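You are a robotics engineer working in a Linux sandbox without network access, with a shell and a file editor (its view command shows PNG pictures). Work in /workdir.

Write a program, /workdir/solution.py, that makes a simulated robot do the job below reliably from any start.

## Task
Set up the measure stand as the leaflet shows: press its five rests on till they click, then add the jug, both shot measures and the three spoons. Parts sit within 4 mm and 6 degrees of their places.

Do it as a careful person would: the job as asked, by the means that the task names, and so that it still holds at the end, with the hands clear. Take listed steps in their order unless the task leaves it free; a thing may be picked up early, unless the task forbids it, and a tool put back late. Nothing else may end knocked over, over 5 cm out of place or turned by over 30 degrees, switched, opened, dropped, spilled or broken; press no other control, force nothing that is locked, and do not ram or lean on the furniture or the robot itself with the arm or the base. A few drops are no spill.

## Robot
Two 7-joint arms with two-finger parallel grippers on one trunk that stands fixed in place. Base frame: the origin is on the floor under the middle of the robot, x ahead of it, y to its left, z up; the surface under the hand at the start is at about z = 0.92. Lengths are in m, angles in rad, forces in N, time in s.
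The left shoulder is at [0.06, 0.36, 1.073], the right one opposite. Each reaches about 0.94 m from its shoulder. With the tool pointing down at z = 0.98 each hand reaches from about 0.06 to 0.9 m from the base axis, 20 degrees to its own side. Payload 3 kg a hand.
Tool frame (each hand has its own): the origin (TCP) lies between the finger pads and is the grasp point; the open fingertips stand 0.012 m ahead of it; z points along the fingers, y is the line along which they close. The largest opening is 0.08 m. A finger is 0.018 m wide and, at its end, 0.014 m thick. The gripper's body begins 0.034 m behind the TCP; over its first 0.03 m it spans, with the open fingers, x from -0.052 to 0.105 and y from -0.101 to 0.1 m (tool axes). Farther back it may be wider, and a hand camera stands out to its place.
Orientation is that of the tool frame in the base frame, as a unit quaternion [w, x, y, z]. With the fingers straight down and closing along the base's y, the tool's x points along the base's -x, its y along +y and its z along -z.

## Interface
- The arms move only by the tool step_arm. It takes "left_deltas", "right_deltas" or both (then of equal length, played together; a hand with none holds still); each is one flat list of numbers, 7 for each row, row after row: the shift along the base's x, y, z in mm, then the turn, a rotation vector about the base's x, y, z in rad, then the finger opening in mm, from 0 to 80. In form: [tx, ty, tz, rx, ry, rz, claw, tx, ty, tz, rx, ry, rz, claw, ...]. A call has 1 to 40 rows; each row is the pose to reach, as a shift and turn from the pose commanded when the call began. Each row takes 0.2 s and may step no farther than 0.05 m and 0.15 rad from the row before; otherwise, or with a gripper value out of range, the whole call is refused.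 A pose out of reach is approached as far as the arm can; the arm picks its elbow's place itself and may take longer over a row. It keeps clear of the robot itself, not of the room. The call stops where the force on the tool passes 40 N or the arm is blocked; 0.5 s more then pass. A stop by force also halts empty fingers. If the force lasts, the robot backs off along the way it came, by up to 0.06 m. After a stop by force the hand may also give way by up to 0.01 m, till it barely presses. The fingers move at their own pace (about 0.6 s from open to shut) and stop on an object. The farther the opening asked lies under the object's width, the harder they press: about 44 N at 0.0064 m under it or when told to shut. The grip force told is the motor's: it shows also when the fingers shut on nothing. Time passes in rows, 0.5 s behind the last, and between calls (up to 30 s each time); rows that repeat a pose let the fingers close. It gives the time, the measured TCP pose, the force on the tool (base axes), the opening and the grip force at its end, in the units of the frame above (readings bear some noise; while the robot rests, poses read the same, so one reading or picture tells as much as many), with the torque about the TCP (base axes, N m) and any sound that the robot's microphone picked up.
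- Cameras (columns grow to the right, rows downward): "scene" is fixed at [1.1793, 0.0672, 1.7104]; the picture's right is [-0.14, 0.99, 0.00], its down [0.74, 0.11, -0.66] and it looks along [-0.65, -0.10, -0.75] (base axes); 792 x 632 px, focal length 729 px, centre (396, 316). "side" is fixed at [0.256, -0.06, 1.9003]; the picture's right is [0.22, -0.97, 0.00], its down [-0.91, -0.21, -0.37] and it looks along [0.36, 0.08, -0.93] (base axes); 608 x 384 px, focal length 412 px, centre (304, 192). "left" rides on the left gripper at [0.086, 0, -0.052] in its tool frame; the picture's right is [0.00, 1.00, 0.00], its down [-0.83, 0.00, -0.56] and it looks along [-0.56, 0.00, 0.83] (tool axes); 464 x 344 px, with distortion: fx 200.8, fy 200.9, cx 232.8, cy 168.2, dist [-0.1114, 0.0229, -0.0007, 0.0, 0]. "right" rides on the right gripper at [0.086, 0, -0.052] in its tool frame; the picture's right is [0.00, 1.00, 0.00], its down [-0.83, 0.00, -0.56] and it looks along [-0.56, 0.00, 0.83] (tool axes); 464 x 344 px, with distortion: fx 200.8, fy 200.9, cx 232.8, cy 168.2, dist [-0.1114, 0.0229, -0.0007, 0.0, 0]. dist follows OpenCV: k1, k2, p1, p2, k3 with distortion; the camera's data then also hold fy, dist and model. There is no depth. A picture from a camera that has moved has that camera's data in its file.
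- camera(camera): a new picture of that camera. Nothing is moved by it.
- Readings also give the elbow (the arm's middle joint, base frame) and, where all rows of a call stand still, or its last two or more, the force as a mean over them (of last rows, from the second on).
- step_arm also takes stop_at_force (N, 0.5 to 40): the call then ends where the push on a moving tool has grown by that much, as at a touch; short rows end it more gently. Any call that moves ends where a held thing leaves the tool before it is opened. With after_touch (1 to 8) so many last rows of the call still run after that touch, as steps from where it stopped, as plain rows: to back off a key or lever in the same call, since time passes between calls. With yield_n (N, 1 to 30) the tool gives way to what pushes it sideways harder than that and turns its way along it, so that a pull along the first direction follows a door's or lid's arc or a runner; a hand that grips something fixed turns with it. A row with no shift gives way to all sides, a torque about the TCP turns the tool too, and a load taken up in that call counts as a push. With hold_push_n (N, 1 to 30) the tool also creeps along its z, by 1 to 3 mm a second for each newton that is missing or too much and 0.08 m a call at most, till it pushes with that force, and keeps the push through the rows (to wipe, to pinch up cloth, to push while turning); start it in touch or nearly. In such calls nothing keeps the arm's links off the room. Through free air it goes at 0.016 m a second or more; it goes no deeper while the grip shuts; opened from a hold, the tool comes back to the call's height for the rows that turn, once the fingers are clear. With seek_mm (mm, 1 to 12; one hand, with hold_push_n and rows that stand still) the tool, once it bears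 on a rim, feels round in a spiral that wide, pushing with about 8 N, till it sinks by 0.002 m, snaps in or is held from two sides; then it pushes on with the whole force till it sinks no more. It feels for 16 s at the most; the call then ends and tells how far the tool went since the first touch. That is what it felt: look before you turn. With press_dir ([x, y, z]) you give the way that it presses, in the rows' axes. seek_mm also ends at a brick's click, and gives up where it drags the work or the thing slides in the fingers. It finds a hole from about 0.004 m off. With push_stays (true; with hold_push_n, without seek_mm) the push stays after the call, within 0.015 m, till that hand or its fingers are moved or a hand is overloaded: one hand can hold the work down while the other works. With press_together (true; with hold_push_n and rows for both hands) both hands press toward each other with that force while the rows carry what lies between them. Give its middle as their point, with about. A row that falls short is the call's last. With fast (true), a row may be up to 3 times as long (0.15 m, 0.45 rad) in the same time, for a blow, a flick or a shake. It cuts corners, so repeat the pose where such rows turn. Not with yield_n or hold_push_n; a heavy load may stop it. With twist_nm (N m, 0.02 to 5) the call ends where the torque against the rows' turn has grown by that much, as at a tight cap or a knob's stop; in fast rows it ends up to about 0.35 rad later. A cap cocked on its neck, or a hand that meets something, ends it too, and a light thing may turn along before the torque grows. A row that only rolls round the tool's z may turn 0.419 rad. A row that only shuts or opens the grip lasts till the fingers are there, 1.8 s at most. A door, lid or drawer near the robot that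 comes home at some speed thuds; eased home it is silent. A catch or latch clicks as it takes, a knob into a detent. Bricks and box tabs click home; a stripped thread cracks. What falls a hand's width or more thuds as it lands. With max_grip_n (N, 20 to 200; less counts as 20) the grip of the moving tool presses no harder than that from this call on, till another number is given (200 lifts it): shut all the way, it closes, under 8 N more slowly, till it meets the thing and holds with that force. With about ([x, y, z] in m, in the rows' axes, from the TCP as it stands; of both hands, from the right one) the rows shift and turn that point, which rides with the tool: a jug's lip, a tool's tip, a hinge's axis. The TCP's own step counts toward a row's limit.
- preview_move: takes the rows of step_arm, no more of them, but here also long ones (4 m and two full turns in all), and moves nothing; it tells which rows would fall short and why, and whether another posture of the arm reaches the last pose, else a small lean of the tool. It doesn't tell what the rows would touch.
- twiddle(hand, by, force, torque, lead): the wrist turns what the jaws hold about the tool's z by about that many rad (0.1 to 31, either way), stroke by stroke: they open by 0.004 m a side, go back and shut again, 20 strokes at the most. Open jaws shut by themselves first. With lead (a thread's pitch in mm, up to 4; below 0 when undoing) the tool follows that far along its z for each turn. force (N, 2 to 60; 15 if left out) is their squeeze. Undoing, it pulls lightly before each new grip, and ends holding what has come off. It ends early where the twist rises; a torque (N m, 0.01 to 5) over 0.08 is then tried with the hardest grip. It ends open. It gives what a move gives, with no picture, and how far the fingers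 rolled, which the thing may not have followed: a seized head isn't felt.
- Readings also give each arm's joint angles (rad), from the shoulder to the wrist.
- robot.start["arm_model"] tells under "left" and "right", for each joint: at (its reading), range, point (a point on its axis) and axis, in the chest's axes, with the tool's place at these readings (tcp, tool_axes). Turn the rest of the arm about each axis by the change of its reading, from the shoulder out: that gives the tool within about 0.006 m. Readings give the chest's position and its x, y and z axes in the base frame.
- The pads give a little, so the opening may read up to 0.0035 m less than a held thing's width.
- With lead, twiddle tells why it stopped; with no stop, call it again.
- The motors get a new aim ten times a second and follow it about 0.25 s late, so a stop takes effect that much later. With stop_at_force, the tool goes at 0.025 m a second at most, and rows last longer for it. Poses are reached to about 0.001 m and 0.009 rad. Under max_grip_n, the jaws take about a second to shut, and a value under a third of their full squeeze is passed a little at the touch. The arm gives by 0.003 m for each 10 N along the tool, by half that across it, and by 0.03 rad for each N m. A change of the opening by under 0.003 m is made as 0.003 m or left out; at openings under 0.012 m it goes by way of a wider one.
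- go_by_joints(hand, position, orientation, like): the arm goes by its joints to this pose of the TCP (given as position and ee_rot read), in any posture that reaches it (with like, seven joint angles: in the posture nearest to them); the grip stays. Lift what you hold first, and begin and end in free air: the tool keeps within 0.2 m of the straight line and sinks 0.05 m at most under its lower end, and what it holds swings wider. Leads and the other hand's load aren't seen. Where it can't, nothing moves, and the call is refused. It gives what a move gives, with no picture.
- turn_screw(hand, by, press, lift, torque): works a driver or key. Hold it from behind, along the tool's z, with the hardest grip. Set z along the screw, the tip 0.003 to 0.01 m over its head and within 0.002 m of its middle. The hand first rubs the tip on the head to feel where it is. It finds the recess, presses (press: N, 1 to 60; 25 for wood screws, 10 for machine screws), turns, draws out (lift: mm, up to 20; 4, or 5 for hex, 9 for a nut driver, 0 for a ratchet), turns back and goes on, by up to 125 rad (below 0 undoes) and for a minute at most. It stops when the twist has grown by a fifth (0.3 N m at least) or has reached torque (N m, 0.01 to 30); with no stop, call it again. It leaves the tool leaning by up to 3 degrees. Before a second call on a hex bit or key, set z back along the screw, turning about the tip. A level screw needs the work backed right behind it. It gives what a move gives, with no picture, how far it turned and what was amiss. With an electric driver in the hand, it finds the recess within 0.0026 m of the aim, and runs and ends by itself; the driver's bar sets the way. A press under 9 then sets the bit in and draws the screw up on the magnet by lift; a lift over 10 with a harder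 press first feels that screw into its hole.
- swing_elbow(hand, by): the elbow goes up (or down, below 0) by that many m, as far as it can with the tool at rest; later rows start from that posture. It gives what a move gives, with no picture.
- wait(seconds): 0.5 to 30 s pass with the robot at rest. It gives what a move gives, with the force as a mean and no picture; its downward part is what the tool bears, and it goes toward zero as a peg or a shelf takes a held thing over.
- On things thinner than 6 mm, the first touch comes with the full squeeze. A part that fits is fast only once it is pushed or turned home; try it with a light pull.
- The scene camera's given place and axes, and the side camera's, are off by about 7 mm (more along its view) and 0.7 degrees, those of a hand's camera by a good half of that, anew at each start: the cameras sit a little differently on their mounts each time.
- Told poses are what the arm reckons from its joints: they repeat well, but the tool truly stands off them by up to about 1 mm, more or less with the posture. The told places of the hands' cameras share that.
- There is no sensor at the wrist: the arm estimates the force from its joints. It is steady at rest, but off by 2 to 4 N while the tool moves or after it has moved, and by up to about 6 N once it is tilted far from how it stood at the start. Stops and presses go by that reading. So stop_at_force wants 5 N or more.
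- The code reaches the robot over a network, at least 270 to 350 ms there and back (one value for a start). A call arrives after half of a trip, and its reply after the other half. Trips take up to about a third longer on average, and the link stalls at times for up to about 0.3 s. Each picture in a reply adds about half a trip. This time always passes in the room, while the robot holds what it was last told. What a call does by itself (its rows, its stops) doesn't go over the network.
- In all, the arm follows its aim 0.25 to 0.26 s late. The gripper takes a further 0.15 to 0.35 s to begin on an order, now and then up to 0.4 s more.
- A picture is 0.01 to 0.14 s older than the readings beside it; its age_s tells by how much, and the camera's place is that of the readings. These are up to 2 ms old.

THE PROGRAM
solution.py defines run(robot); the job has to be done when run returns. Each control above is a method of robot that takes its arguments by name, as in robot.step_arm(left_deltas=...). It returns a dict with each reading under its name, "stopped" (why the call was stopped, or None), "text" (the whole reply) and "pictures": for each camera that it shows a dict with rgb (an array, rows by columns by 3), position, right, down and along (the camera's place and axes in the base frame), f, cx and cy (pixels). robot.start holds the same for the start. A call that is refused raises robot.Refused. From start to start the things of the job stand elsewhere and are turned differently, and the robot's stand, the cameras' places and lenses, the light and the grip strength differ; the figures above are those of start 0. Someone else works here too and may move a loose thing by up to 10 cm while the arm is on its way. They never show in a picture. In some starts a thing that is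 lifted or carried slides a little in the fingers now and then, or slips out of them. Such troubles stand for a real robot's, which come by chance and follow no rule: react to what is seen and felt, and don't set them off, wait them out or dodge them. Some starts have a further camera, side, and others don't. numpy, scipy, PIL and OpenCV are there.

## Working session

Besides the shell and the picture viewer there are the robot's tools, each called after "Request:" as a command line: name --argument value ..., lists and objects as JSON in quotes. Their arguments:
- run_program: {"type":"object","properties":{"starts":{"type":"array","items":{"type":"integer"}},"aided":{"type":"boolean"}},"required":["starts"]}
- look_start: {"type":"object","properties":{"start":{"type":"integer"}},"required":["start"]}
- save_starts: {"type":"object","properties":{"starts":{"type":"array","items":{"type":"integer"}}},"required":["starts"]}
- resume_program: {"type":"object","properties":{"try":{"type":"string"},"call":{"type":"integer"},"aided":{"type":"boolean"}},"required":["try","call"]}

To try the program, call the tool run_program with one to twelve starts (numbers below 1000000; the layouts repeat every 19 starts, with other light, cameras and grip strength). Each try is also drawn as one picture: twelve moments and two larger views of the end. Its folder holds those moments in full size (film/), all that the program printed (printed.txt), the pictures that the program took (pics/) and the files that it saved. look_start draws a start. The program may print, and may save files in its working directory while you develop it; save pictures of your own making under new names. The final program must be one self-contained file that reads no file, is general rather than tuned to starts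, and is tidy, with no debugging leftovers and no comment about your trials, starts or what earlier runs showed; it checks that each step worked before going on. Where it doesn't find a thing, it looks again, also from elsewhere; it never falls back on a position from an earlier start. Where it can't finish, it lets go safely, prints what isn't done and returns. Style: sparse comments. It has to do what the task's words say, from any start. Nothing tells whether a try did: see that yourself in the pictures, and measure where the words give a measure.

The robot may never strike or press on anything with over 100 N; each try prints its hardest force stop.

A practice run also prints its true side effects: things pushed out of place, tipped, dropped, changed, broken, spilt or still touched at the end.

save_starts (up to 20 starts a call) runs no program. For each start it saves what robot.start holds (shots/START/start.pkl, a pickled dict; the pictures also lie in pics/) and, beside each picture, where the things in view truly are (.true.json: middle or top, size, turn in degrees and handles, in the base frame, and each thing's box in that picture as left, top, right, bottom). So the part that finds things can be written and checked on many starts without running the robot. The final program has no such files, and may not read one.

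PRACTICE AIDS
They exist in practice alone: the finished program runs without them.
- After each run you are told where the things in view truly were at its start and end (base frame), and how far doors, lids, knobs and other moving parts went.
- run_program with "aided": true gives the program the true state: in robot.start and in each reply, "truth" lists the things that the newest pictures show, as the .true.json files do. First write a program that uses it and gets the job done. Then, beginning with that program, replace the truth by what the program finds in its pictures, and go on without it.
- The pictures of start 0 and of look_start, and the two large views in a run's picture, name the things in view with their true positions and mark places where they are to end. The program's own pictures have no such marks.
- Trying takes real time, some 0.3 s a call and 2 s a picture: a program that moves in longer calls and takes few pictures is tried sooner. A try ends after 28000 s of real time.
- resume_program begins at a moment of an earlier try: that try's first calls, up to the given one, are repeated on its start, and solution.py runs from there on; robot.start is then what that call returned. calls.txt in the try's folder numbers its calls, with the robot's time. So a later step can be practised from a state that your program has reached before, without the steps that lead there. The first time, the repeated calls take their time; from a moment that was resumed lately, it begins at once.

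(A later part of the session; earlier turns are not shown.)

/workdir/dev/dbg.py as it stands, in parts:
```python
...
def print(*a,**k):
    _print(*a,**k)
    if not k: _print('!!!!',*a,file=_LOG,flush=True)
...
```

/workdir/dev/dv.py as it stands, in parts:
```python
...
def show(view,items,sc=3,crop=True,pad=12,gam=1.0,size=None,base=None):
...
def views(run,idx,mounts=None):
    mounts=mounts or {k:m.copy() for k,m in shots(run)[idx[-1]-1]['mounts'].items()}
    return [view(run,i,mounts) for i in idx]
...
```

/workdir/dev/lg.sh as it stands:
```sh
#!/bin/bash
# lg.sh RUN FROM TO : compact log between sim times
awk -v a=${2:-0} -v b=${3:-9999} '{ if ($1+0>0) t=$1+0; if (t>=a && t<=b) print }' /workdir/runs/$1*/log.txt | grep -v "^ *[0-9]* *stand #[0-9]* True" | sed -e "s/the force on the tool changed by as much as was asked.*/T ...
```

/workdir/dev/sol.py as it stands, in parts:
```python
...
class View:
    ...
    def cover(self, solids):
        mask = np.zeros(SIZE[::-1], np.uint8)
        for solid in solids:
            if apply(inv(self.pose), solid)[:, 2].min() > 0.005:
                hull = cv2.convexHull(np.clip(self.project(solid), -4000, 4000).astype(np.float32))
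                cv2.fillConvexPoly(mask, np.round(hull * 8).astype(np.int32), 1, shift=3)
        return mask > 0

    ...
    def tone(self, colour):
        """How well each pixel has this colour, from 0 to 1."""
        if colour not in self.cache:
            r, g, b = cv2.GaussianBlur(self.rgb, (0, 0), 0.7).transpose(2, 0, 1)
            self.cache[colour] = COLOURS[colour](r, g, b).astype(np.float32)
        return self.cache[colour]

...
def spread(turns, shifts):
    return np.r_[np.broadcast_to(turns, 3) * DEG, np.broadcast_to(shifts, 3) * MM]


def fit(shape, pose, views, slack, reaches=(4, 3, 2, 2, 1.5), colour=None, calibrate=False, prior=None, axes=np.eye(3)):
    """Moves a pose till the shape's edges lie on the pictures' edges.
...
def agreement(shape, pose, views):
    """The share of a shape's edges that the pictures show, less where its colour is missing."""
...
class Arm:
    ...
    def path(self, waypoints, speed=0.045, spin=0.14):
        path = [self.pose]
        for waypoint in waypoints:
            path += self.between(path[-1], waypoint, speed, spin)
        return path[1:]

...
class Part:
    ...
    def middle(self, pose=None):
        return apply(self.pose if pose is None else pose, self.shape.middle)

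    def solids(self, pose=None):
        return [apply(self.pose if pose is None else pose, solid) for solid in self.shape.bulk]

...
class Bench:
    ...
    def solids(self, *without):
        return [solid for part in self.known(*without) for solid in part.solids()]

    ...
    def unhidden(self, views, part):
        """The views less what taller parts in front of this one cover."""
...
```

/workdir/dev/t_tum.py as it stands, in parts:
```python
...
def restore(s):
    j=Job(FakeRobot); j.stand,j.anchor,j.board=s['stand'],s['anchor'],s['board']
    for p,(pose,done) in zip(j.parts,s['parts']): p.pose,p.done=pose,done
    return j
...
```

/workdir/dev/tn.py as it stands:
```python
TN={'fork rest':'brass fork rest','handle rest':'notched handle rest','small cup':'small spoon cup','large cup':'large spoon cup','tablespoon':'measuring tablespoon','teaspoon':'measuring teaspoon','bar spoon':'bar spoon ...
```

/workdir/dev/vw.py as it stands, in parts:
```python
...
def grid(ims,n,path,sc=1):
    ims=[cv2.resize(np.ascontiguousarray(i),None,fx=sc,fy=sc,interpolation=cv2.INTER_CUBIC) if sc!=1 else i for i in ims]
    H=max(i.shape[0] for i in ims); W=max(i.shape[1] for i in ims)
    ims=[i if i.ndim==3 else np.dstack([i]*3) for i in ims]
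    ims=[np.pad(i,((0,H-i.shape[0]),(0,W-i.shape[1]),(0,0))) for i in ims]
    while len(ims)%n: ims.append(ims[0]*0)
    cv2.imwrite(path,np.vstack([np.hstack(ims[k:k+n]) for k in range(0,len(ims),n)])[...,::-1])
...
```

Request:
run_program --starts '[112,113,114,115,116,117,118,119,120,121,122,123]' --aided false

```text
start 112: the program ran to its end; ended at 1231 s after 722 calls; force stops 0; side effects: none; picture: runs/024_start112/film.png
truly, at the start (base frame, m): walnut measure stand middle [0.636, -0.098, 0.931], turned -90.0 degrees; measuring jug middle [0.478, 0.358, 0.974], turned 47.0 degrees; double shot measure middle [0.457, 0.001, 0.958], turned -93.0 degrees; single shot measure middle [0.67, 0.211, 0.933], turned -176.0 degrees; measuring tablespoon middle [0.603, 0.141, 0.925], turned -85.0 degrees; measuring teaspoon middle [0.447, 0.131, 0.923], turned -68.0 degrees; bar spoon middle [0.54, -0.111, 0.932], turned -95.0 degrees; brass fork rest middle [0.479, -0.058, 0.928], turned 61.0 degrees; brass fork rest middle [0.44, -0.118, 0.936], turned -122.0 degrees; large spoon cup middle [0.46, -0.193, 0.937], turned -90.0 degrees; small spoon cup middle [0.46, -0.253, 0.939], turned -90.0 degrees; notched handle rest middle [0.483, -0.322, 0.935], turned 55.0 degrees; vodka bottle cap middle [0.862, 0.175, 1.196], turned -82.0 degrees; apple liqueur bottle cap middle [0.856, 0.295, 1.161], turned -94.0 degrees; narrow parts board middle [0.46, -0.228, 0.926], turned -90.0 degrees; cocktail strainer middle [0.644, -0.388, 0.927], turned -82.0 degrees
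truly, at the end (base frame, m): walnut measure stand middle [0.637, -0.099, 0.931], turned -89.0 degrees; measuring jug middle [0.651, 0.031, 0.988], turned -89.0 degrees; double shot measure middle [0.676, -0.074, 0.972], turned -9.0 degrees; single shot measure middle [0.63, -0.111, 0.947], turned -157.0 degrees; measuring tablespoon middle [0.676, -0.198, 0.954], turned -88.0 degrees; measuring teaspoon middle [0.629, -0.198, 0.957], turned -90.0 degrees; bar spoon middle [0.585, -0.101, 0.963], turned -90.0 degrees; brass fork rest middle [0.584, -0.009, 0.953], turned 90.0 degrees; brass fork rest middle [0.586, -0.159, 0.953], turned -89.0 degrees; large spoon cup middle [0.676, -0.233, 0.943], turned -148.0 degrees; small spoon cup middle [0.629, -0.234, 0.945], turned -147.0 degrees; notched handle rest middle [0.651, -0.174, 0.951], turned -89.0 degrees; ice tongs middle [0.508, -0.515, 0.931], turned -87.0 degrees; lemon half middle [0.565, 0.626, 0.932], turned -90.0 degrees; side plate middle [0.565, 0.66, 0.93], turned -90.0 degrees; mixing glass middle [0.585, -0.73, 0.985], turned -90.0 degrees
The fork rest: it slid in the fingers
The fork rest: it slipped out of the fingers
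The bar spoon: it slipped out of the fingers
The stand is set up.

start 113: the program ran to its end; ended at 911 s after 566 calls; force stops 0; side effects: none; picture: runs/024_start113/film.png
truly, at the start (base frame, m): walnut measure stand middle [0.686, 0.052, 0.931], turned -90.0 degrees; measuring jug middle [0.649, 0.513, 0.974], turned 177.0 degrees; double shot measure middle [0.507, 0.17, 0.958], turned -80.0 degrees; single shot measure middle [0.764, 0.358, 0.933], turned 118.0 degrees; measuring tablespoon middle [0.634, 0.297, 0.925], turned -95.0 degrees; measuring teaspoon middle [0.552, 0.323, 0.923], turned -101.0 degrees; bar spoon middle [0.594, 0.028, 0.932], turned -91.0 degrees; brass fork rest middle [0.516, 0.085, 0.947], turned -92.0 degrees; brass fork rest middle [0.514, 0.04, 0.947], turned -92.0 degrees; large spoon cup middle [0.512, -0.015, 0.937], turned -92.0 degrees; small spoon cup middle [0.509, -0.074, 0.939], turned -92.0 degrees; notched handle rest middle [0.484, -0.135, 0.935], turned -178.0 degrees; cocktail strainer middle [0.694, -0.239, 0.927], turned -82.0 degrees; ice tongs middle [0.558, -0.365, 0.931], turned -87.0 degrees; shaker lid middle [0.885, -0.265, 1.07], turned -90.0 degrees; narrow parts board middle [0.51, -0.05, 0.926], turned -92.0 degrees
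truly, at the end (base frame, m): walnut measure stand middle [0.685, 0.053, 0.931], turned -90.0 degrees; measuring jug middle [0.701, 0.183, 0.988], turned -90.0 degrees; double shot measure middle [0.726, 0.079, 0.972], turned -19.0 degrees; single shot measure middle [0.677, 0.042, 0.947], turned 120.0 degrees; measuring tablespoon middle [0.724, -0.047, 0.954], turned -89.0 degrees; measuring teaspoon middle [0.676, -0.046, 0.957], turned -90.0 degrees; bar spoon middle [0.633, 0.052, 0.963], turned -90.0 degrees; brass fork rest middle [0.633, -0.007, 0.953], turned -90.0 degrees; brass fork rest middle [0.633, 0.143, 0.953], turned -90.0 degrees; large spoon cup middle [0.722, -0.082, 0.943], turned -157.0 degrees; small spoon cup middle [0.675, -0.082, 0.945], turned -162.0 degrees; notched handle rest middle [0.698, -0.022, 0.951], turned -90.0 degrees; mixing glass middle [0.635, -0.58, 0.985], turned -90.0 degrees; ice tongs middle [0.558, -0.365, 0.931], turned -87.0 degrees
truly, parts that move: syrup pump slides from 0 (shut) to 20 (open) mm: -0 at the start, -0 to -0 on the way, -0 at the end
The stand is set up.

start 114: the program ran to its end; ended at 1231 s after 720 calls; force stops 0; side effects: none; picture: runs/024_start114/film.png
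truly, at the start (base frame, m): walnut measure stand middle [0.736, -0.148, 0.931], turned -90.0 degrees; measuring jug middle [0.591, 0.293, 0.974], turned 142.0 degrees; double shot measure middle [0.568, -0.073, 0.958], turned -113.0 degrees; single shot measure middle [0.815, 0.148, 0.933], turned 16.0 degrees; measuring tablespoon middle [0.7, 0.096, 0.925], turned -81.0 degrees; measuring teaspoon middle [0.592, 0.125, 0.923], turned -103.0 degrees; bar spoon middle [0.624, -0.171, 0.932], turned -90.0 degrees; brass fork rest middle [0.566, -0.15, 0.947], turned -93.0 degrees; brass fork rest middle [0.564, -0.195, 0.947], turned -93.0 degrees; large spoon cup middle [0.561, -0.25, 0.937], turned -93.0 degrees; small spoon cup middle [0.558, -0.31, 0.939], turned -93.0 degrees; notched handle rest middle [0.584, -0.377, 0.935], turned -3.0 degrees; narrow parts board middle [0.56, -0.285, 0.926], turned -93.0 degrees; vodka bottle cap middle [0.962, 0.125, 1.196], turned -82.0 degrees; apple liqueur bottle cap middle [0.956, 0.245, 1.161], turned -94.0 degrees; ice tongs middle [0.608, -0.565, 0.931], turned -87.0 degrees
truly, at the end (base frame, m): walnut measure stand middle [0.737, -0.148, 0.931], turned -90.0 degrees; measuring jug middle [0.754, -0.019, 0.988], turned -90.0 degrees; double shot measure middle [0.776, -0.122, 0.972], turned 166.0 degrees; single shot measure middle [0.729, -0.16, 0.947], turned 35.0 degrees; measuring tablespoon middle [0.775, -0.246, 0.954], turned -89.0 degrees; measuring teaspoon middle [0.727, -0.248, 0.957], turned -90.0 degrees; bar spoon middle [0.685, -0.15, 0.963], turned -90.0 degrees; brass fork rest middle [0.684, -0.058, 0.953], turned -90.0 degrees; brass fork rest middle [0.685, -0.208, 0.953], turned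 90.0 degrees; large spoon cup middle [0.774, -0.283, 0.943], turned -123.0 degrees; small spoon cup middle [0.727, -0.283, 0.945], turned -138.0 degrees; notched handle rest middle [0.75, -0.223, 0.951], turned 90.0 degrees; ice tongs middle [0.608, -0.565, 0.931], turned -87.0 degrees; narrow parts board middle [0.56, -0.289, 0.926], turned -93.0 degrees
truly, parts that move: syrup pump slides from 0 (shut) to 20 (open) mm: -0 at the start, -0 to -0 on the way, -0 at the end
The fork rest: it slipped out of the fingers
The fork rest: it is not where it was
The fork rest: it is not where it was
The fork rest: it is not where it was
The fork rest: it is not where it was
The fork rest: it is not where it was
The fork rest: it is not where it was
The stand is set up.

start 115: the program ran to its end; ended at 1207 s after 695 calls; force stops 0; side effects: none; picture: runs/024_start115/film.png
truly, at the start (base frame, m): walnut measure stand middle [0.636, 0.002, 0.931], turned -90.0 degrees; measuring jug middle [0.56, 0.514, 0.974], turned 148.0 degrees; double shot measure middle [0.462, 0.092, 0.958], turned -78.0 degrees; single shot measure middle [0.688, 0.351, 0.933], turned 21.0 degrees; measuring tablespoon middle [0.571, 0.266, 0.925], turned -89.0 degrees; measuring teaspoon middle [0.485, 0.222, 0.923], turned -114.0 degrees; bar spoon middle [0.541, -0.037, 0.932], turned -88.0 degrees; brass fork rest middle [0.421, 0.03, 0.928], turned -174.0 degrees; brass fork rest middle [0.47, -0.004, 0.936], turned -179.0 degrees; large spoon cup middle [0.444, -0.065, 0.937], turned -65.0 degrees; small spoon cup middle [0.438, -0.18, 0.939], turned 40.0 degrees; notched handle rest middle [0.485, -0.288, 0.933], turned -82.0 degrees; shaker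 lid middle [0.835, -0.315, 1.07], turned -90.0 degrees; cocktail strainer middle [0.644, -0.288, 0.927], turned -82.0 degrees; cocktail shaker middle [0.835, -0.315, 0.988], turned -90.0 degrees; apple liqueur bottle cap middle [0.856, 0.395, 1.161], turned -94.0 degrees
truly, at the end (base frame, m): walnut measure stand middle [0.637, 0.003, 0.931], turned -90.0 degrees; measuring jug middle [0.654, 0.132, 0.988], turned -89.0 degrees; double shot measure middle [0.677, 0.027, 0.972], turned -5.0 degrees; single shot measure middle [0.629, -0.009, 0.947], turned 31.0 degrees; measuring tablespoon middle [0.676, -0.096, 0.954], turned -88.0 degrees; measuring teaspoon middle [0.629, -0.097, 0.957], turned -90.0 degrees; bar spoon middle [0.585, 0.0, 0.963], turned -89.0 degrees; brass fork rest middle [0.584, 0.092, 0.953], turned 90.0 degrees; brass fork rest middle [0.585, -0.058, 0.953], turned 90.0 degrees; large spoon cup middle [0.674, -0.132, 0.943], turned -142.0 degrees; small spoon cup middle [0.627, -0.132, 0.945], turned -50.0 degrees; notched handle rest middle [0.651, -0.072, 0.951], turned 90.0 degrees; mixing glass middle [0.585, -0.63, 0.985], turned -90.0 degrees; ice tongs middle [0.508, -0.415, 0.931], turned -87.0 degrees; lemon half middle [0.565, 0.726, 0.932], turned -90.0 degrees; lemon half middle [0.535, 0.777, 0.932], turned 50.0 degrees
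truly, parts that move: syrup pump slides from 0 (shut) to 20 (open) mm: -0 at the start, -0 to -0 on the way, -0 at the end
The fork rest: it slipped out of the fingers
The handle rest: the fingers met something on the way down
The handle rest: it slipped out of the fingers
The stand is set up.

start 116: the program ran to its end; ended at 1216 s after 729 calls; force stops 0; side effects: none; picture: runs/024_start116/film.png
truly, at the start (base frame, m): walnut measure stand middle [0.736, 0.002, 0.931], turned -90.0 degrees; measuring jug middle [0.649, 0.493, 0.974], turned -26.0 degrees; double shot measure middle [0.578, 0.124, 0.958], turned -85.0 degrees; single shot measure middle [0.709, 0.356, 0.933], turned 103.0 degrees; measuring tablespoon middle [0.673, 0.244, 0.925], turned -93.0 degrees; measuring teaspoon middle [0.598, 0.232, 0.923], turned -94.0 degrees; bar spoon middle [0.638, -0.009, 0.932], turned -93.0 degrees; brass fork rest middle [0.57, 0.056, 0.928], turned -110.0 degrees; brass fork rest middle [0.562, -0.035, 0.947], turned -90.0 degrees; large spoon cup middle [0.562, -0.09, 0.937], turned -90.0 degrees; small spoon cup middle [0.531, -0.147, 0.937], turned -79.0 degrees; notched handle rest middle [0.578, -0.227, 0.935], turned 26.0 degrees; narrow parts board middle [0.562, -0.125, 0.926], turned -90.0 degrees; cocktail strainer middle [0.744, -0.288, 0.927], turned -82.0 degrees; ice tongs middle [0.608, -0.415, 0.931], turned -87.0 degrees; shaker lid middle [0.935, -0.315, 1.07], turned -90.0 degrees
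truly, at the end (base frame, m): walnut measure stand middle [0.74, -0.001, 0.931], turned -89.0 degrees; measuring jug middle [0.755, 0.127, 0.988], turned -89.0 degrees; double shot measure middle [0.78, 0.025, 0.972], turned -29.0 degrees; single shot measure middle [0.732, -0.014, 0.947], turned -17.0 degrees; measuring tablespoon middle [0.779, -0.099, 0.954], turned -89.0 degrees; measuring teaspoon middle [0.732, -0.099, 0.957], turned -90.0 degrees; bar spoon middle [0.688, -0.002, 0.963], turned -89.0 degrees; brass fork rest middle [0.687, 0.089, 0.953], turned -90.0 degrees; brass fork rest middle [0.688, -0.061, 0.953], turned -89.0 degrees; large spoon cup middle [0.778, -0.135, 0.943], turned -141.0 degrees; small spoon cup middle [0.731, -0.136, 0.945], turned -128.0 degrees; notched handle rest middle [0.754, -0.075, 0.951], turned 91.0 degrees; ice tongs middle [0.608, -0.415, 0.931], turned -87.0 degrees; mixing glass middle [0.685, -0.63, 0.985], turned -90.0 degrees
truly, parts that move: syrup pump slides from 0 (shut) to 20 (open) mm: -0 at the start, -0 to -0 on the way, -0 at the end
The fork rest: it slipped out of the fingers
The handle rest: it slid in the fingers
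The small cup: it slipped out of the fingers
The stand is set up.

start 117: the program ran to its end; ended at 822 s after 499 calls; force stops 0; side effects: none; picture: runs/024_start117/film.png
truly, at the start (base frame, m): walnut measure stand middle [0.686, -0.148, 0.931], turned -90.0 degrees; measuring jug middle [0.555, 0.292, 0.974], turned 26.0 degrees; double shot measure middle [0.523, -0.061, 0.958], turned -87.0 degrees; single shot measure middle [0.809, 0.136, 0.933], turned -145.0 degrees; measuring tablespoon middle [0.7, 0.115, 0.925], turned -63.0 degrees; measuring teaspoon middle [0.549, 0.063, 0.923], turned -50.0 degrees; bar spoon middle [0.585, -0.204, 0.932], turned -95.0 degrees; brass fork rest middle [0.508, -0.153, 0.947], turned -92.0 degrees; brass fork rest middle [0.506, -0.198, 0.947], turned -92.0 degrees; large spoon cup middle [0.504, -0.253, 0.937], turned -92.0 degrees; small spoon cup middle [0.502, -0.313, 0.939], turned -92.0 degrees; notched handle rest middle [0.532, -0.41, 0.934], turned -2.0 degrees; narrow parts board middle [0.503, -0.288, 0.926], turned -92.0 degrees; ice tongs middle [0.558, -0.565, 0.931], turned -87.0 degrees; cocktail strainer middle [0.694, -0.439, 0.927], turned -82.0 degrees; vodka bottle cap middle [0.912, 0.125, 1.196], turned -82.0 degrees
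truly, at the end (base frame, m): walnut measure stand middle [0.687, -0.146, 0.931], turned -90.0 degrees; measuring jug middle [0.703, -0.019, 0.988], turned -90.0 degrees; double shot measure middle [0.726, -0.12, 0.972], turned -161.0 degrees; single shot measure middle [0.68, -0.158, 0.947], turned -161.0 degrees; measuring tablespoon middle [0.724, -0.246, 0.954], turned -88.0 degrees; measuring teaspoon middle [0.676, -0.246, 0.957], turned -90.0 degrees; bar spoon middle [0.635, -0.147, 0.963], turned -90.0 degrees; brass fork rest middle [0.635, -0.056, 0.953], turned -90.0 degrees; brass fork rest middle [0.634, -0.206, 0.953], turned -90.0 degrees; large spoon cup middle [0.723, -0.281, 0.943], turned -135.0 degrees; small spoon cup middle [0.676, -0.281, 0.945], turned -137.0 degrees; notched handle rest middle [0.7, -0.221, 0.951], turned -90.0 degrees; ice tongs middle [0.558, -0.565, 0.931], turned -87.0 degrees; side plate middle [0.615, 0.61, 0.93], turned -90.0 degrees; narrow parts board middle [0.502, -0.287, 0.926], turned -92.0 degrees; mixing glass middle [0.635, -0.78, 0.985], turned -90.0 degrees
truly, parts that move: syrup pump slides from 0 (shut) to 20 (open) mm: -0 at the start, -0 to -0 on the way, -0 at the end
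The stand is set up.

start 118: the program ran to its end; ended at 1165 s after 687 calls; force stops 0; side effects: none; picture: runs/024_start118/film.png
truly, at the start (base frame, m): walnut measure stand middle [0.736, -0.048, 0.931], turned -90.0 degrees; measuring jug middle [0.683, 0.385, 0.974], turned -139.0 degrees; double shot measure middle [0.576, 0.057, 0.958], turned -83.0 degrees; single shot measure middle [0.796, 0.209, 0.933], turned 126.0 degrees; measuring tablespoon middle [0.662, 0.218, 0.925], turned -90.0 degrees; measuring teaspoon middle [0.56, 0.147, 0.923], turned -117.0 degrees; bar spoon middle [0.636, -0.059, 0.932], turned -89.0 degrees; brass fork rest middle [0.566, -0.059, 0.936], turned 163.0 degrees; brass fork rest middle [0.524, -0.245, 0.928], turned 179.0 degrees; large spoon cup middle [0.549, -0.114, 0.937], turned 144.0 degrees; small spoon cup middle [0.562, -0.2, 0.939], turned -90.0 degrees; notched handle rest middle [0.567, -0.292, 0.935], turned -72.0 degrees; narrow parts board middle [0.562, -0.175, 0.926], turned -90.0 degrees; ice tongs middle [0.608, -0.465, 0.931], turned -87.0 degrees; cocktail strainer middle [0.744, -0.339, 0.927], turned -82.0 degrees; vodka bottle cap middle [0.962, 0.225, 1.196], turned -82.0 degrees
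truly, at the end (base frame, m): walnut measure stand middle [0.737, -0.048, 0.931], turned -90.0 degrees; measuring jug middle [0.754, 0.08, 0.988], turned -90.0 degrees; double shot measure middle [0.777, -0.023, 0.972], turned -159.0 degrees; single shot measure middle [0.73, -0.059, 0.947], turned 141.0 degrees; measuring tablespoon middle [0.775, -0.146, 0.954], turned -88.0 degrees; measuring teaspoon middle [0.728, -0.147, 0.957], turned -90.0 degrees; bar spoon middle [0.685, -0.05, 0.963], turned -90.0 degrees; brass fork rest middle [0.685, -0.108, 0.953], turned -90.0 degrees; brass fork rest middle [0.685, 0.042, 0.953], turned 90.0 degrees; large spoon cup middle [0.774, -0.183, 0.943], turned 87.0 degrees; small spoon cup middle [0.727, -0.183, 0.945], turned -139.0 degrees; notched handle rest middle [0.751, -0.123, 0.951], turned -90.0 degrees; ice tongs middle [0.608, -0.465, 0.931], turned -87.0 degrees; mixing glass middle [0.685, -0.68, 0.985], turned -90.0 degrees; lemon half middle [0.635, 0.727, 0.932], turned 50.0 degrees; lemon half middle [0.665, 0.675, 0.932], turned -90.0 degrees
truly, parts that move: syrup pump slides from 0 (shut) to 20 (open) mm: -0 at the start, -0 to -0 on the way, -0 at the end
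The fork rest: it slid in the fingers
The fork rest: it is not where it was
The stand is set up.

start 119: the program ran to its end; ended at 1003 s after 595 calls; force stops 0; side effects: none; picture: runs/024_start119/film.png
truly, at the start (base frame, m): walnut measure stand middle [0.636, 0.002, 0.931], turned -90.0 degrees; measuring jug middle [0.548, 0.472, 0.974], turned 176.0 degrees; double shot measure middle [0.456, 0.124, 0.958], turned -116.0 degrees; single shot measure middle [0.77, 0.313, 0.933], turned 115.0 degrees; measuring tablespoon middle [0.636, 0.261, 0.925], turned -101.0 degrees; measuring teaspoon middle [0.481, 0.26, 0.923], turned -92.0 degrees; bar spoon middle [0.543, -0.028, 0.932], turned -89.0 degrees; brass fork rest middle [0.462, 0.01, 0.947], turned -90.0 degrees; brass fork rest middle [0.498, -0.194, 0.928], turned -2.0 degrees; large spoon cup middle [0.441, -0.076, 0.937], turned -73.0 degrees; small spoon cup middle [0.462, -0.15, 0.939], turned -90.0 degrees; notched handle rest middle [0.425, -0.262, 0.932], turned -174.0 degrees; vodka bottle cap middle [0.862, 0.275, 1.196], turned -82.0 degrees; apple liqueur bottle cap middle [0.856, 0.395, 1.161], turned -94.0 degrees; narrow parts board middle [0.462, -0.125, 0.926], turned -90.0 degrees; cocktail strainer middle [0.644, -0.288, 0.927], turned -82.0 degrees
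truly, at the end (base frame, m): walnut measure stand middle [0.636, 0.003, 0.931], turned -90.0 degrees; measuring jug middle [0.653, 0.13, 0.988], turned -90.0 degrees; double shot measure middle [0.676, 0.028, 0.972], turned 160.0 degrees; single shot measure middle [0.628, -0.009, 0.947], turned -140.0 degrees; measuring tablespoon middle [0.673, -0.098, 0.954], turned -90.0 degrees; measuring teaspoon middle [0.626, -0.097, 0.957], turned -90.0 degrees; bar spoon middle [0.584, 0.001, 0.963], turned -90.0 degrees; brass fork rest middle [0.584, 0.093, 0.953], turned -91.0 degrees; brass fork rest middle [0.583, -0.057, 0.953], turned -90.0 degrees; large spoon cup middle [0.672, -0.133, 0.943], turned 180.0 degrees; small spoon cup middle [0.625, -0.132, 0.945], turned -157.0 degrees; notched handle rest middle [0.649, -0.073, 0.951], turned 90.0 degrees; mixing glass middle [0.585, -0.63, 0.985], turned -90.0 degrees; ice tongs middle [0.508, -0.415, 0.931], turned -87.0 degrees; lemon half middle [0.565, 0.726, 0.932], turned -90.0 degrees; lemon half middle [0.535, 0.777, 0.932], turned 50.0 degrees
truly, parts that move: syrup pump slides from 0 (shut) to 20 (open) mm: -0 at the start, -0 to -0 on the way, -0 at the end
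The stand is set up.

start 120: the program ran to its end; ended at 855 s after 513 calls; force stops 0; side effects: none; picture: runs/024_start120/film.png
truly, at the start (base frame, m): walnut measure stand middle [0.736, 0.052, 0.931], turned -90.0 degrees; measuring jug middle [0.589, 0.472, 0.974], turned 145.0 degrees; double shot measure middle [0.574, 0.13, 0.958], turned -102.0 degrees; single shot measure middle [0.741, 0.47, 0.933], turned 14.0 degrees; measuring tablespoon middle [0.76, 0.282, 0.925], turned -70.0 degrees; measuring teaspoon middle [0.606, 0.321, 0.923], turned -77.0 degrees; bar spoon middle [0.64, 0.039, 0.932], turned -95.0 degrees; brass fork rest middle [0.558, 0.067, 0.947], turned -90.0 degrees; brass fork rest middle [0.532, 0.015, 0.936], turned 141.0 degrees; large spoon cup middle [0.558, -0.033, 0.937], turned -90.0 degrees; small spoon cup middle [0.559, -0.093, 0.939], turned -90.0 degrees; notched handle rest middle [0.559, -0.173, 0.945], turned 0.0 degrees; narrow parts board middle [0.559, -0.068, 0.926], turned -90.0 degrees; cocktail strainer middle [0.744, -0.238, 0.927], turned -82.0 degrees; ice tongs middle [0.608, -0.365, 0.931], turned -87.0 degrees; measure stand leaflet middle [0.912, 0.05, 1.053], turned -90.0 degrees
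truly, at the end (base frame, m): walnut measure stand middle [0.736, 0.053, 0.931], turned -90.0 degrees; measuring jug middle [0.753, 0.18, 0.988], turned -90.0 degrees; double shot measure middle [0.777, 0.078, 0.972], turned -25.0 degrees; single shot measure middle [0.729, 0.041, 0.947], turned 16.0 degrees; measuring tablespoon middle [0.775, -0.047, 0.954], turned -88.0 degrees; measuring teaspoon middle [0.729, -0.047, 0.958], turned -90.0 degrees; bar spoon middle [0.685, 0.051, 0.963], turned -90.0 degrees; brass fork rest middle [0.684, -0.007, 0.953], turned -89.0 degrees; brass fork rest middle [0.684, 0.143, 0.953], turned 90.0 degrees; large spoon cup middle [0.773, -0.082, 0.943], turned -160.0 degrees; small spoon cup middle [0.726, -0.082, 0.945], turned -155.0 degrees; notched handle rest middle [0.75, -0.022, 0.951], turned -90.0 degrees; mixing glass middle [0.685, -0.58, 0.985], turned -90.0 degrees; ice tongs middle [0.608, -0.365, 0.931], turned -87.0 degrees
truly, parts that move: syrup pump slides from 0 (shut) to 20 (open) mm: -0 at the start, -0 to -0 on the way, -0 at the end
The stand is set up.

start 121: the program ran to its end; ended at 1155 s after 684 calls; force stops 0; side effects: none; picture: runs/024_start121/film.png
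truly, at the start (base frame, m): walnut measure stand middle [0.636, -0.148, 0.931], turned -90.0 degrees; measuring jug middle [0.567, 0.234, 0.974], turned -148.0 degrees; double shot measure middle [0.46, -0.044, 0.958], turned -85.0 degrees; single shot measure middle [0.761, 0.167, 0.933], turned -20.0 degrees; measuring tablespoon middle [0.582, 0.076, 0.925], turned -86.0 degrees; measuring teaspoon middle [0.476, 0.054, 0.923], turned -88.0 degrees; bar spoon middle [0.535, -0.157, 0.932], turned -93.0 degrees; brass fork rest middle [0.486, -0.105, 0.928], turned 54.0 degrees; brass fork rest middle [0.462, -0.183, 0.947], turned -93.0 degrees; large spoon cup middle [0.46, -0.238, 0.937], turned -93.0 degrees; small spoon cup middle [0.457, -0.298, 0.939], turned -93.0 degrees; notched handle rest middle [0.472, -0.382, 0.935], turned -33.0 degrees; narrow parts board middle [0.458, -0.273, 0.926], turned -93.0 degrees; vodka bottle cap middle [0.862, 0.125, 1.196], turned -82.0 degrees; apple liqueur bottle cap middle [0.856, 0.245, 1.161], turned -94.0 degrees; vodka bottle middle [0.862, 0.125, 1.061], turned -82.0 degrees
truly, at the end (base frame, m): walnut measure stand middle [0.637, -0.148, 0.931], turned -90.0 degrees; measuring jug middle [0.653, -0.021, 0.988], turned -90.0 degrees; double shot measure middle [0.677, -0.124, 0.972], turned -168.0 degrees; single shot measure middle [0.629, -0.161, 0.947], turned -66.0 degrees; measuring tablespoon middle [0.675, -0.246, 0.954], turned -89.0 degrees; measuring teaspoon middle [0.627, -0.248, 0.957], turned -90.0 degrees; bar spoon middle [0.585, -0.149, 0.963], turned -90.0 degrees; brass fork rest middle [0.584, -0.059, 0.953], turned 90.0 degrees; brass fork rest middle [0.585, -0.209, 0.953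], turned -90.0 degrees; large spoon cup middle [0.674, -0.283, 0.943], turned -148.0 degrees; small spoon cup middle [0.627, -0.283, 0.945], turned -144.0 degrees; notched handle rest middle [0.651, -0.223, 0.951], turned -90.0 degrees; ice tongs middle [0.508, -0.565, 0.931], turned -87.0 degrees; lemon half middle [0.565, 0.575, 0.932], turned -90.0 degrees; side plate middle [0.565, 0.61, 0.93], turned -90.0 degrees; mixing glass middle [0.585, -0.78, 0.985], turned -90.0 degrees
The stand is set up.

start 122: the program ran to its end; ended at 909 s after 549 calls; force stops 0; side effects: none; picture: runs/024_start122/film.png
truly, at the start (base frame, m): walnut measure stand middle [0.736, 0.052, 0.931], turned -90.0 degrees; measuring jug middle [0.761, 0.441, 0.974], turned -47.0 degrees; double shot measure middle [0.569, 0.133, 0.958], turned -95.0 degrees; single shot measure middle [0.565, 0.417, 0.933], turned 15.0 degrees; measuring tablespoon middle [0.683, 0.276, 0.925], turned -86.0 degrees; measuring teaspoon middle [0.608, 0.328, 0.923], turned -92.0 degrees; bar spoon middle [0.639, 0.032, 0.932], turned -93.0 degrees; brass fork rest middle [0.52, -0.229, 0.928], turned 154.0 degrees; brass fork rest middle [0.562, 0.015, 0.947], turned -90.0 degrees; large spoon cup middle [0.562, -0.04, 0.937], turned -90.0 degrees; small spoon cup middle [0.562, -0.1, 0.939], turned -90.0 degrees; notched handle rest middle [0.591, -0.173, 0.934], turned 0.0 degrees; ice tongs middle [0.608, -0.365, 0.931], turned -87.0 degrees; narrow parts board middle [0.562, -0.075, 0.926], turned -90.0 degrees; cocktail strainer middle [0.744, -0.239, 0.927], turned -82.0 degrees; shaker lid middle [0.935, -0.265, 1.07], turned -90.0 degrees
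truly, at the end (base frame, m): walnut measure stand middle [0.738, 0.053, 0.931], turned -90.0 degrees; measuring jug middle [0.753, 0.182, 0.988], turned -90.0 degrees; double shot measure middle [0.778, 0.078, 0.972], turned -20.0 degrees; single shot measure middle [0.73, 0.04, 0.947], turned 33.0 degrees; measuring tablespoon middle [0.777, -0.047, 0.954], turned -89.0 degrees; measuring teaspoon middle [0.73, -0.047, 0.957], turned -89.0 degrees; bar spoon middle [0.686, 0.05, 0.963], turned -89.0 degrees; brass fork rest middle [0.686, -0.008, 0.953], turned 91.0 degrees; brass fork rest middle [0.685, 0.142, 0.953], turned -90.0 degrees; large spoon cup middle [0.776, -0.082, 0.943], turned -180.0 degrees; small spoon cup middle [0.729, -0.082, 0.945], turned -166.0 degrees; notched handle rest middle [0.752, -0.022, 0.951], turned -90.0 degrees; mixing glass middle [0.685, -0.58, 0.985], turned -90.0 degrees; ice tongs middle [0.608, -0.365, 0.931], turned -87.0 degrees
truly, parts that move: syrup pump slides from 0 (shut) to 20 (open) mm: -0 at the start, -0 to -0 on the way, -0 at the end
The single measure: it slipped out of the fingers
The stand is set up.

start 123: the program ran to its end; ended at 1017 s after 617 calls; force stops 0; side effects: none; picture: runs/024_start123/film.png
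truly, at the start (base frame, m): walnut measure stand middle [0.636, -0.148, 0.931], turned -90.0 degrees; measuring jug middle [0.714, 0.278, 0.974], turned 64.0 degrees; double shot measure middle [0.474, -0.058, 0.958], turned -104.0 degrees; single shot measure middle [0.475, 0.224, 0.933], turned 90.0 degrees; measuring tablespoon middle [0.615, 0.103, 0.925], turned -63.0 degrees; measuring teaspoon middle [0.515, 0.098, 0.923], turned -75.0 degrees; bar spoon middle [0.528, -0.135, 0.932], turned -89.0 degrees; brass fork rest middle [0.434, -0.113, 0.936], turned -159.0 degrees; brass fork rest middle [0.452, -0.164, 0.947], turned -90.0 degrees; large spoon cup middle [0.452, -0.219, 0.937], turned -90.0 degrees; small spoon cup middle [0.452, -0.279, 0.939], turned -90.0 degrees; notched handle rest middle [0.453, -0.359, 0.945], turned 0.0 degrees; narrow parts board middle [0.452, -0.254, 0.926], turned -90.0 degrees; measure stand leaflet middle [0.812, -0.15, 1.053], turned -90.0 degrees; shaker lid middle [0.835, -0.465, 1.07], turned -90.0 degrees; cocktail strainer middle [0.644, -0.438, 0.927], turned -82.0 degrees
truly, at the end (base frame, m): walnut measure stand middle [0.635, -0.143, 0.931], turned -90.0 degrees; measuring jug middle [0.653, -0.016, 0.988], turned -90.0 degrees; double shot measure middle [0.674, -0.119, 0.972], turned 150.0 degrees; single shot measure middle [0.626, -0.156, 0.947], turned 17.0 degrees; measuring tablespoon middle [0.672, -0.244, 0.954], turned -89.0 degrees; measuring teaspoon middle [0.623, -0.242, 0.957], turned -90.0 degrees; bar spoon middle [0.583, -0.144, 0.963], turned -90.0 degrees; brass fork rest middle [0.582, -0.203, 0.953], turned 90.0 degrees; brass fork rest middle [0.583, -0.053, 0.953], turned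 -90.0 degrees; large spoon cup middle [0.67, -0.278, 0.943], turned -142.0 degrees; small spoon cup middle [0.623, -0.278, 0.945], turned -132.0 degrees; notched handle rest middle [0.647, -0.218, 0.951], turned -90.0 degrees; ice tongs middle [0.508, -0.565, 0.931], turned -87.0 degrees; lemon half middle [0.565, 0.576, 0.932], turned -90.0 degrees; side plate middle [0.565, 0.61, 0.93], turned -90.0 degrees; mixing glass middle [0.585, -0.78, 0.985], turned -90.0 degrees
truly, parts that move: syrup pump slides from 0 (shut) to 20 (open) mm: -0 at the start, -0 to -0 on the way, -0 at the end
The fork rest: it slipped out of the fingers
The double measure: it slipped out of the fingers
The stand is set up.
```

```bash
cd /workdir; ls runs/024_start114 runs/024_start114/film | head -40; W=160 dev/lg.sh 024_start114 170 620 | grep -v "^ *[0-9]* *\. " | head -60
```

```text
runs/024_start114:
calls.txt
film
film.png
log.txt
pics
printed.txt
shots.pkl
solution.py

runs/024_start114/film:
00_0s.png
01_42s.png
02_83s.png
03_150s.png
04_210s.png
05_295s.png
06_413s.png
07_580s.png
08_794s.png
09_927s.png
10_1089s.png
11_1231s.png
 189   pressed [-0.5  0.4  0.2] 4.7
 202 ex fork rest r #34 0.79 (-172.4 -47.1 8.1 y-3.3 t0.1)  
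 202 FINAL fork rest r c0.6 (-172.3 -47.1 47.0 y-3.3 t0.1) -> (-52.0 -60.0 52.9 y0.0 t0.0) w6/18 r0
 223 FELL fork rest (-73.8 -57.4 41.3 y-0.9 t0.3)
 223 LOSE fork rest 0.79
!!!! The fork rest: it slipped out of the fingers
 226 MISSING fork rest ['fork rest']
 247 ex? fork rest #42 0.72 (-122.7 -65.9 7.0 y-89.8 t76.7)  TAKEN
 247 search #42 board (-175.7 -137.3 -0.4 y-2.4 t0.1) fo ha sm la ta te ba si do ju
 247 MOVE fork rest r c10.9 (-142.7 -73.7 22.7 y21.2 t20.1) -> (-313.8 -12.3 25.7 y51.1 t52.5) w17/29 r4
 252   hover #43 GONE 0.23 
!!!! The fork rest: it is not where it was
 273 ex fork rest l #46 0.74 (-122.1 -64.2 8.8 y-91.2 t77.7)  
 273 MOVE fork rest l c6.0 (-142.1 -72.0 24.7 y21.4 t31.1) -> (-310.2 -16.2 25.7 y21.4 t42.5) w17/29 r4
 279   hover #47 GONE 0.21 
!!!! The fork rest: it is not where it was
 301   tumbled fork rest #50 0 0.69 (-122.4 -66.1 6.4 y86.6 t74.1)  1s
 301 ex fork rest r #50 0.55 (-122.4 -66.1 6.4 y86.6 t74.1)  
 301 MOVE fork rest r c10.5 (-136.0 -71.2 21.7 y20.5 t31.1) -> (-309.9 -16.2 19.4 y20.5 t38.9) w17/23 r4
 308   hover #51 GONE 0.03 
!!!! The fork rest: it is not where it was
 329 ex fork rest l #54 0.60 (-122.0 -64.8 7.9 y88.3 t76.3)  
 329 MOVE fork rest l c7.4 (-142.0 -72.4 24.3 y20.8 t31.1) -> (-310.3 -16.3 26.0 y20.8 t41.1) w17/29 r4
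 335   hover #55 GONE 0.15 
!!!! The fork rest: it is not where it was
 345 ex fork rest l #58 0.54 (-122.1 -64.4 8.7 y90.5 t78.0)  
 345 MOVE fork rest l c9.0 (-142.1 -72.4 24.5 y21.8 t31.1) -> (-310.2 -16.1 25.7 y21.8 t42.8) w17/29 r4
 352   hover #59 GONE 0.17 
!!!! The fork rest: it is not where it was
 374 LOSE fork rest 0.71
 374 ex fork rest r #62 0.36 None  
 374 MISSING fork rest ['fork rest']
 397 ex? fork rest #69 0.37 (-122.7 -66.0 6.9 y-90.6 t76.9)  h0
 397 search #69 board (-175.3 -136.2 -0.4 y-2.6 t0.1) fo? ha sm la ta te ba si do ju
 406   tumbled fork rest #72 0.05 0.70 (-122.7 -65.9 6.6 y86.6 t74.9)  5s
 419 ex? fork rest #75 0.35 (-122.7 -66.2 6.7 y-89.5 t76.8)  h0
 467 UNWIND left [ 1.8  0.8 -2.6  2.3  0.4  1.6 -1. ]
 474   -> [-0.6 -0.7  0.   2.3  0.   1.5 -0.6]
 531 ex? fork rest #105 0.36 (-122.6 -66.3 6.4 y-90.0 t77.1)  h0
 531 search #105 board (-175.1 -136.8 -1.0 y-2.5 t0.3) fo? ha sm la ta te ba si do ju
 531 MISSING fork rest ['fork rest']
 553 ex? fork rest #112 0.72 (-122.7 -66.6 6.5 y-91.2 t76.6)  TAKEN
 553 search #112 board (-175.6 -137.9 -1.1 y-2.3 t0.3) fo ha sm la ta te ba si do ju
 553 MOVE fork rest r c13.9 (-142.7 -74.3 22.3 y21.0 t20.3) -> (-313.9 -12.3 25.8 y51.0 t52.0) w17/29 r4
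 559   hover #113 GONE 0.19 
!!!! The fork rest: it is not where it was
 568 ex fork rest r #116 0.67 (-122.5 -66.6 6.5 y-88.8 t77.1)  
 568 MOVE fork rest r c15.1 (-142.6 -74.3 22.7 y-159.1 t36.3) -> (-311.9 -26.7 26.1 y141.0 t36.7) w17/29 r4
 611 UNWIND right [-2.5  1.1  2.4  2.3 -0.6  1.8  0.1]
 616   -> [-0.6 -0.7  0.   2.3  0.   1.5 -0.6]
```

View /workdir/runs/024_start114/film.png

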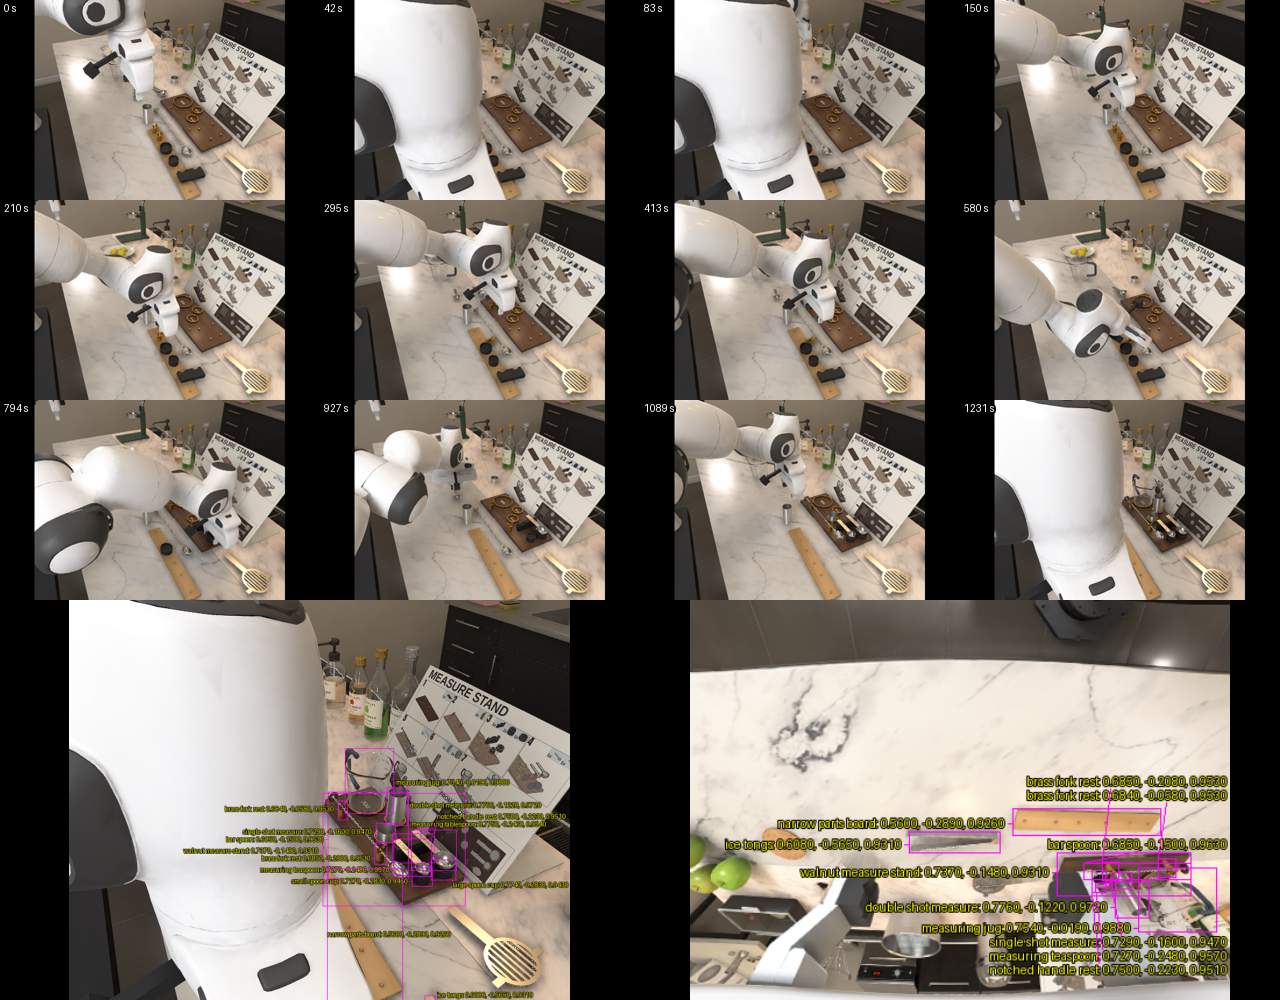

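```bash
cd /workdir && export OMP_NUM_THREADS=1 && cat > /tmp/h.py <<'EOF'
import sys; sys.path.insert(0,'/workdir/dev')
from t_tum import *
ims=[]
for i in (43,47,55):
    V=views('024_start114',[i]); j=restore(V[0].s); part=j.parts[1]; part.fell=True
    v=j.unhidden(V,part)[0]
    pose=fit(part.shape,part.pose,[v],spread((0.3,0.3,3),(3,3,0.3)),(6,4,3,2,1.5))
    print(i,agreement(part.shape,pose,[v]),agreement(part.shape,pose,V),np.linalg.norm(part.middle(pose)-part.middle()), v.tone('brass')[v.cover(part.solids())].mean())
    ims.append(show(v,[(part.shape,part.pose)],size=(400,300),pad=30))
grid(ims,3,'/workdir/v/a.png',1)
EOF
python3 /tmp/h.py; grep -h "hover" runs/02[24]_*/log.txt | awk '{print $4}' | sort | uniq -c | sort -rn | head -3; grep -A3 "GONE" runs/022_start106/log.txt runs/024_start118/log.txt | cut -c1-170
```

```text
43 0.23146082523252717 0.14237463160370709 0.0001584923558243198 0.38807794
47 0.20953378137007447 0.08408831108815881 9.362827195047053e-05 0.29740167
55 0.15191244062139178 0.06017158668853109 0.0005466226403252216 0.29406378
      9 GONE
      1 0.30
      1 0.00
runs/022_start106/log.txt: 659   hover #84 GONE 0.18 err[0, 1, 0] ty124.0 tt90
runs/022_start106/log.txt-!!!! The fork rest: it is not where it was
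runs/022_start106/log.txt- 680 examine fork rest r #87 0.78 (-335.7 -89.4 7.6 y133.2 t89.9) err[0, 1, -1] ty124.0 tt90 
runs/022_start106/log.txt- 680 MOVE fork rest r c7.8 (-317.5 -77.1 17.6 y-146.0 t30.9) -> (-325.5 -72.0 23.2 y124.0 t55.1) w17/29 r4
--
runs/024_start118/log.txt: 385   hover #54 GONE 0.00 
runs/024_start118/log.txt-!!!! The fork rest: it is not where it was
runs/024_start118/log.txt- 396 LOSE fork rest 0.00
runs/024_start118/log.txt- 396 examine fork rest l #57 0.00 None  
```

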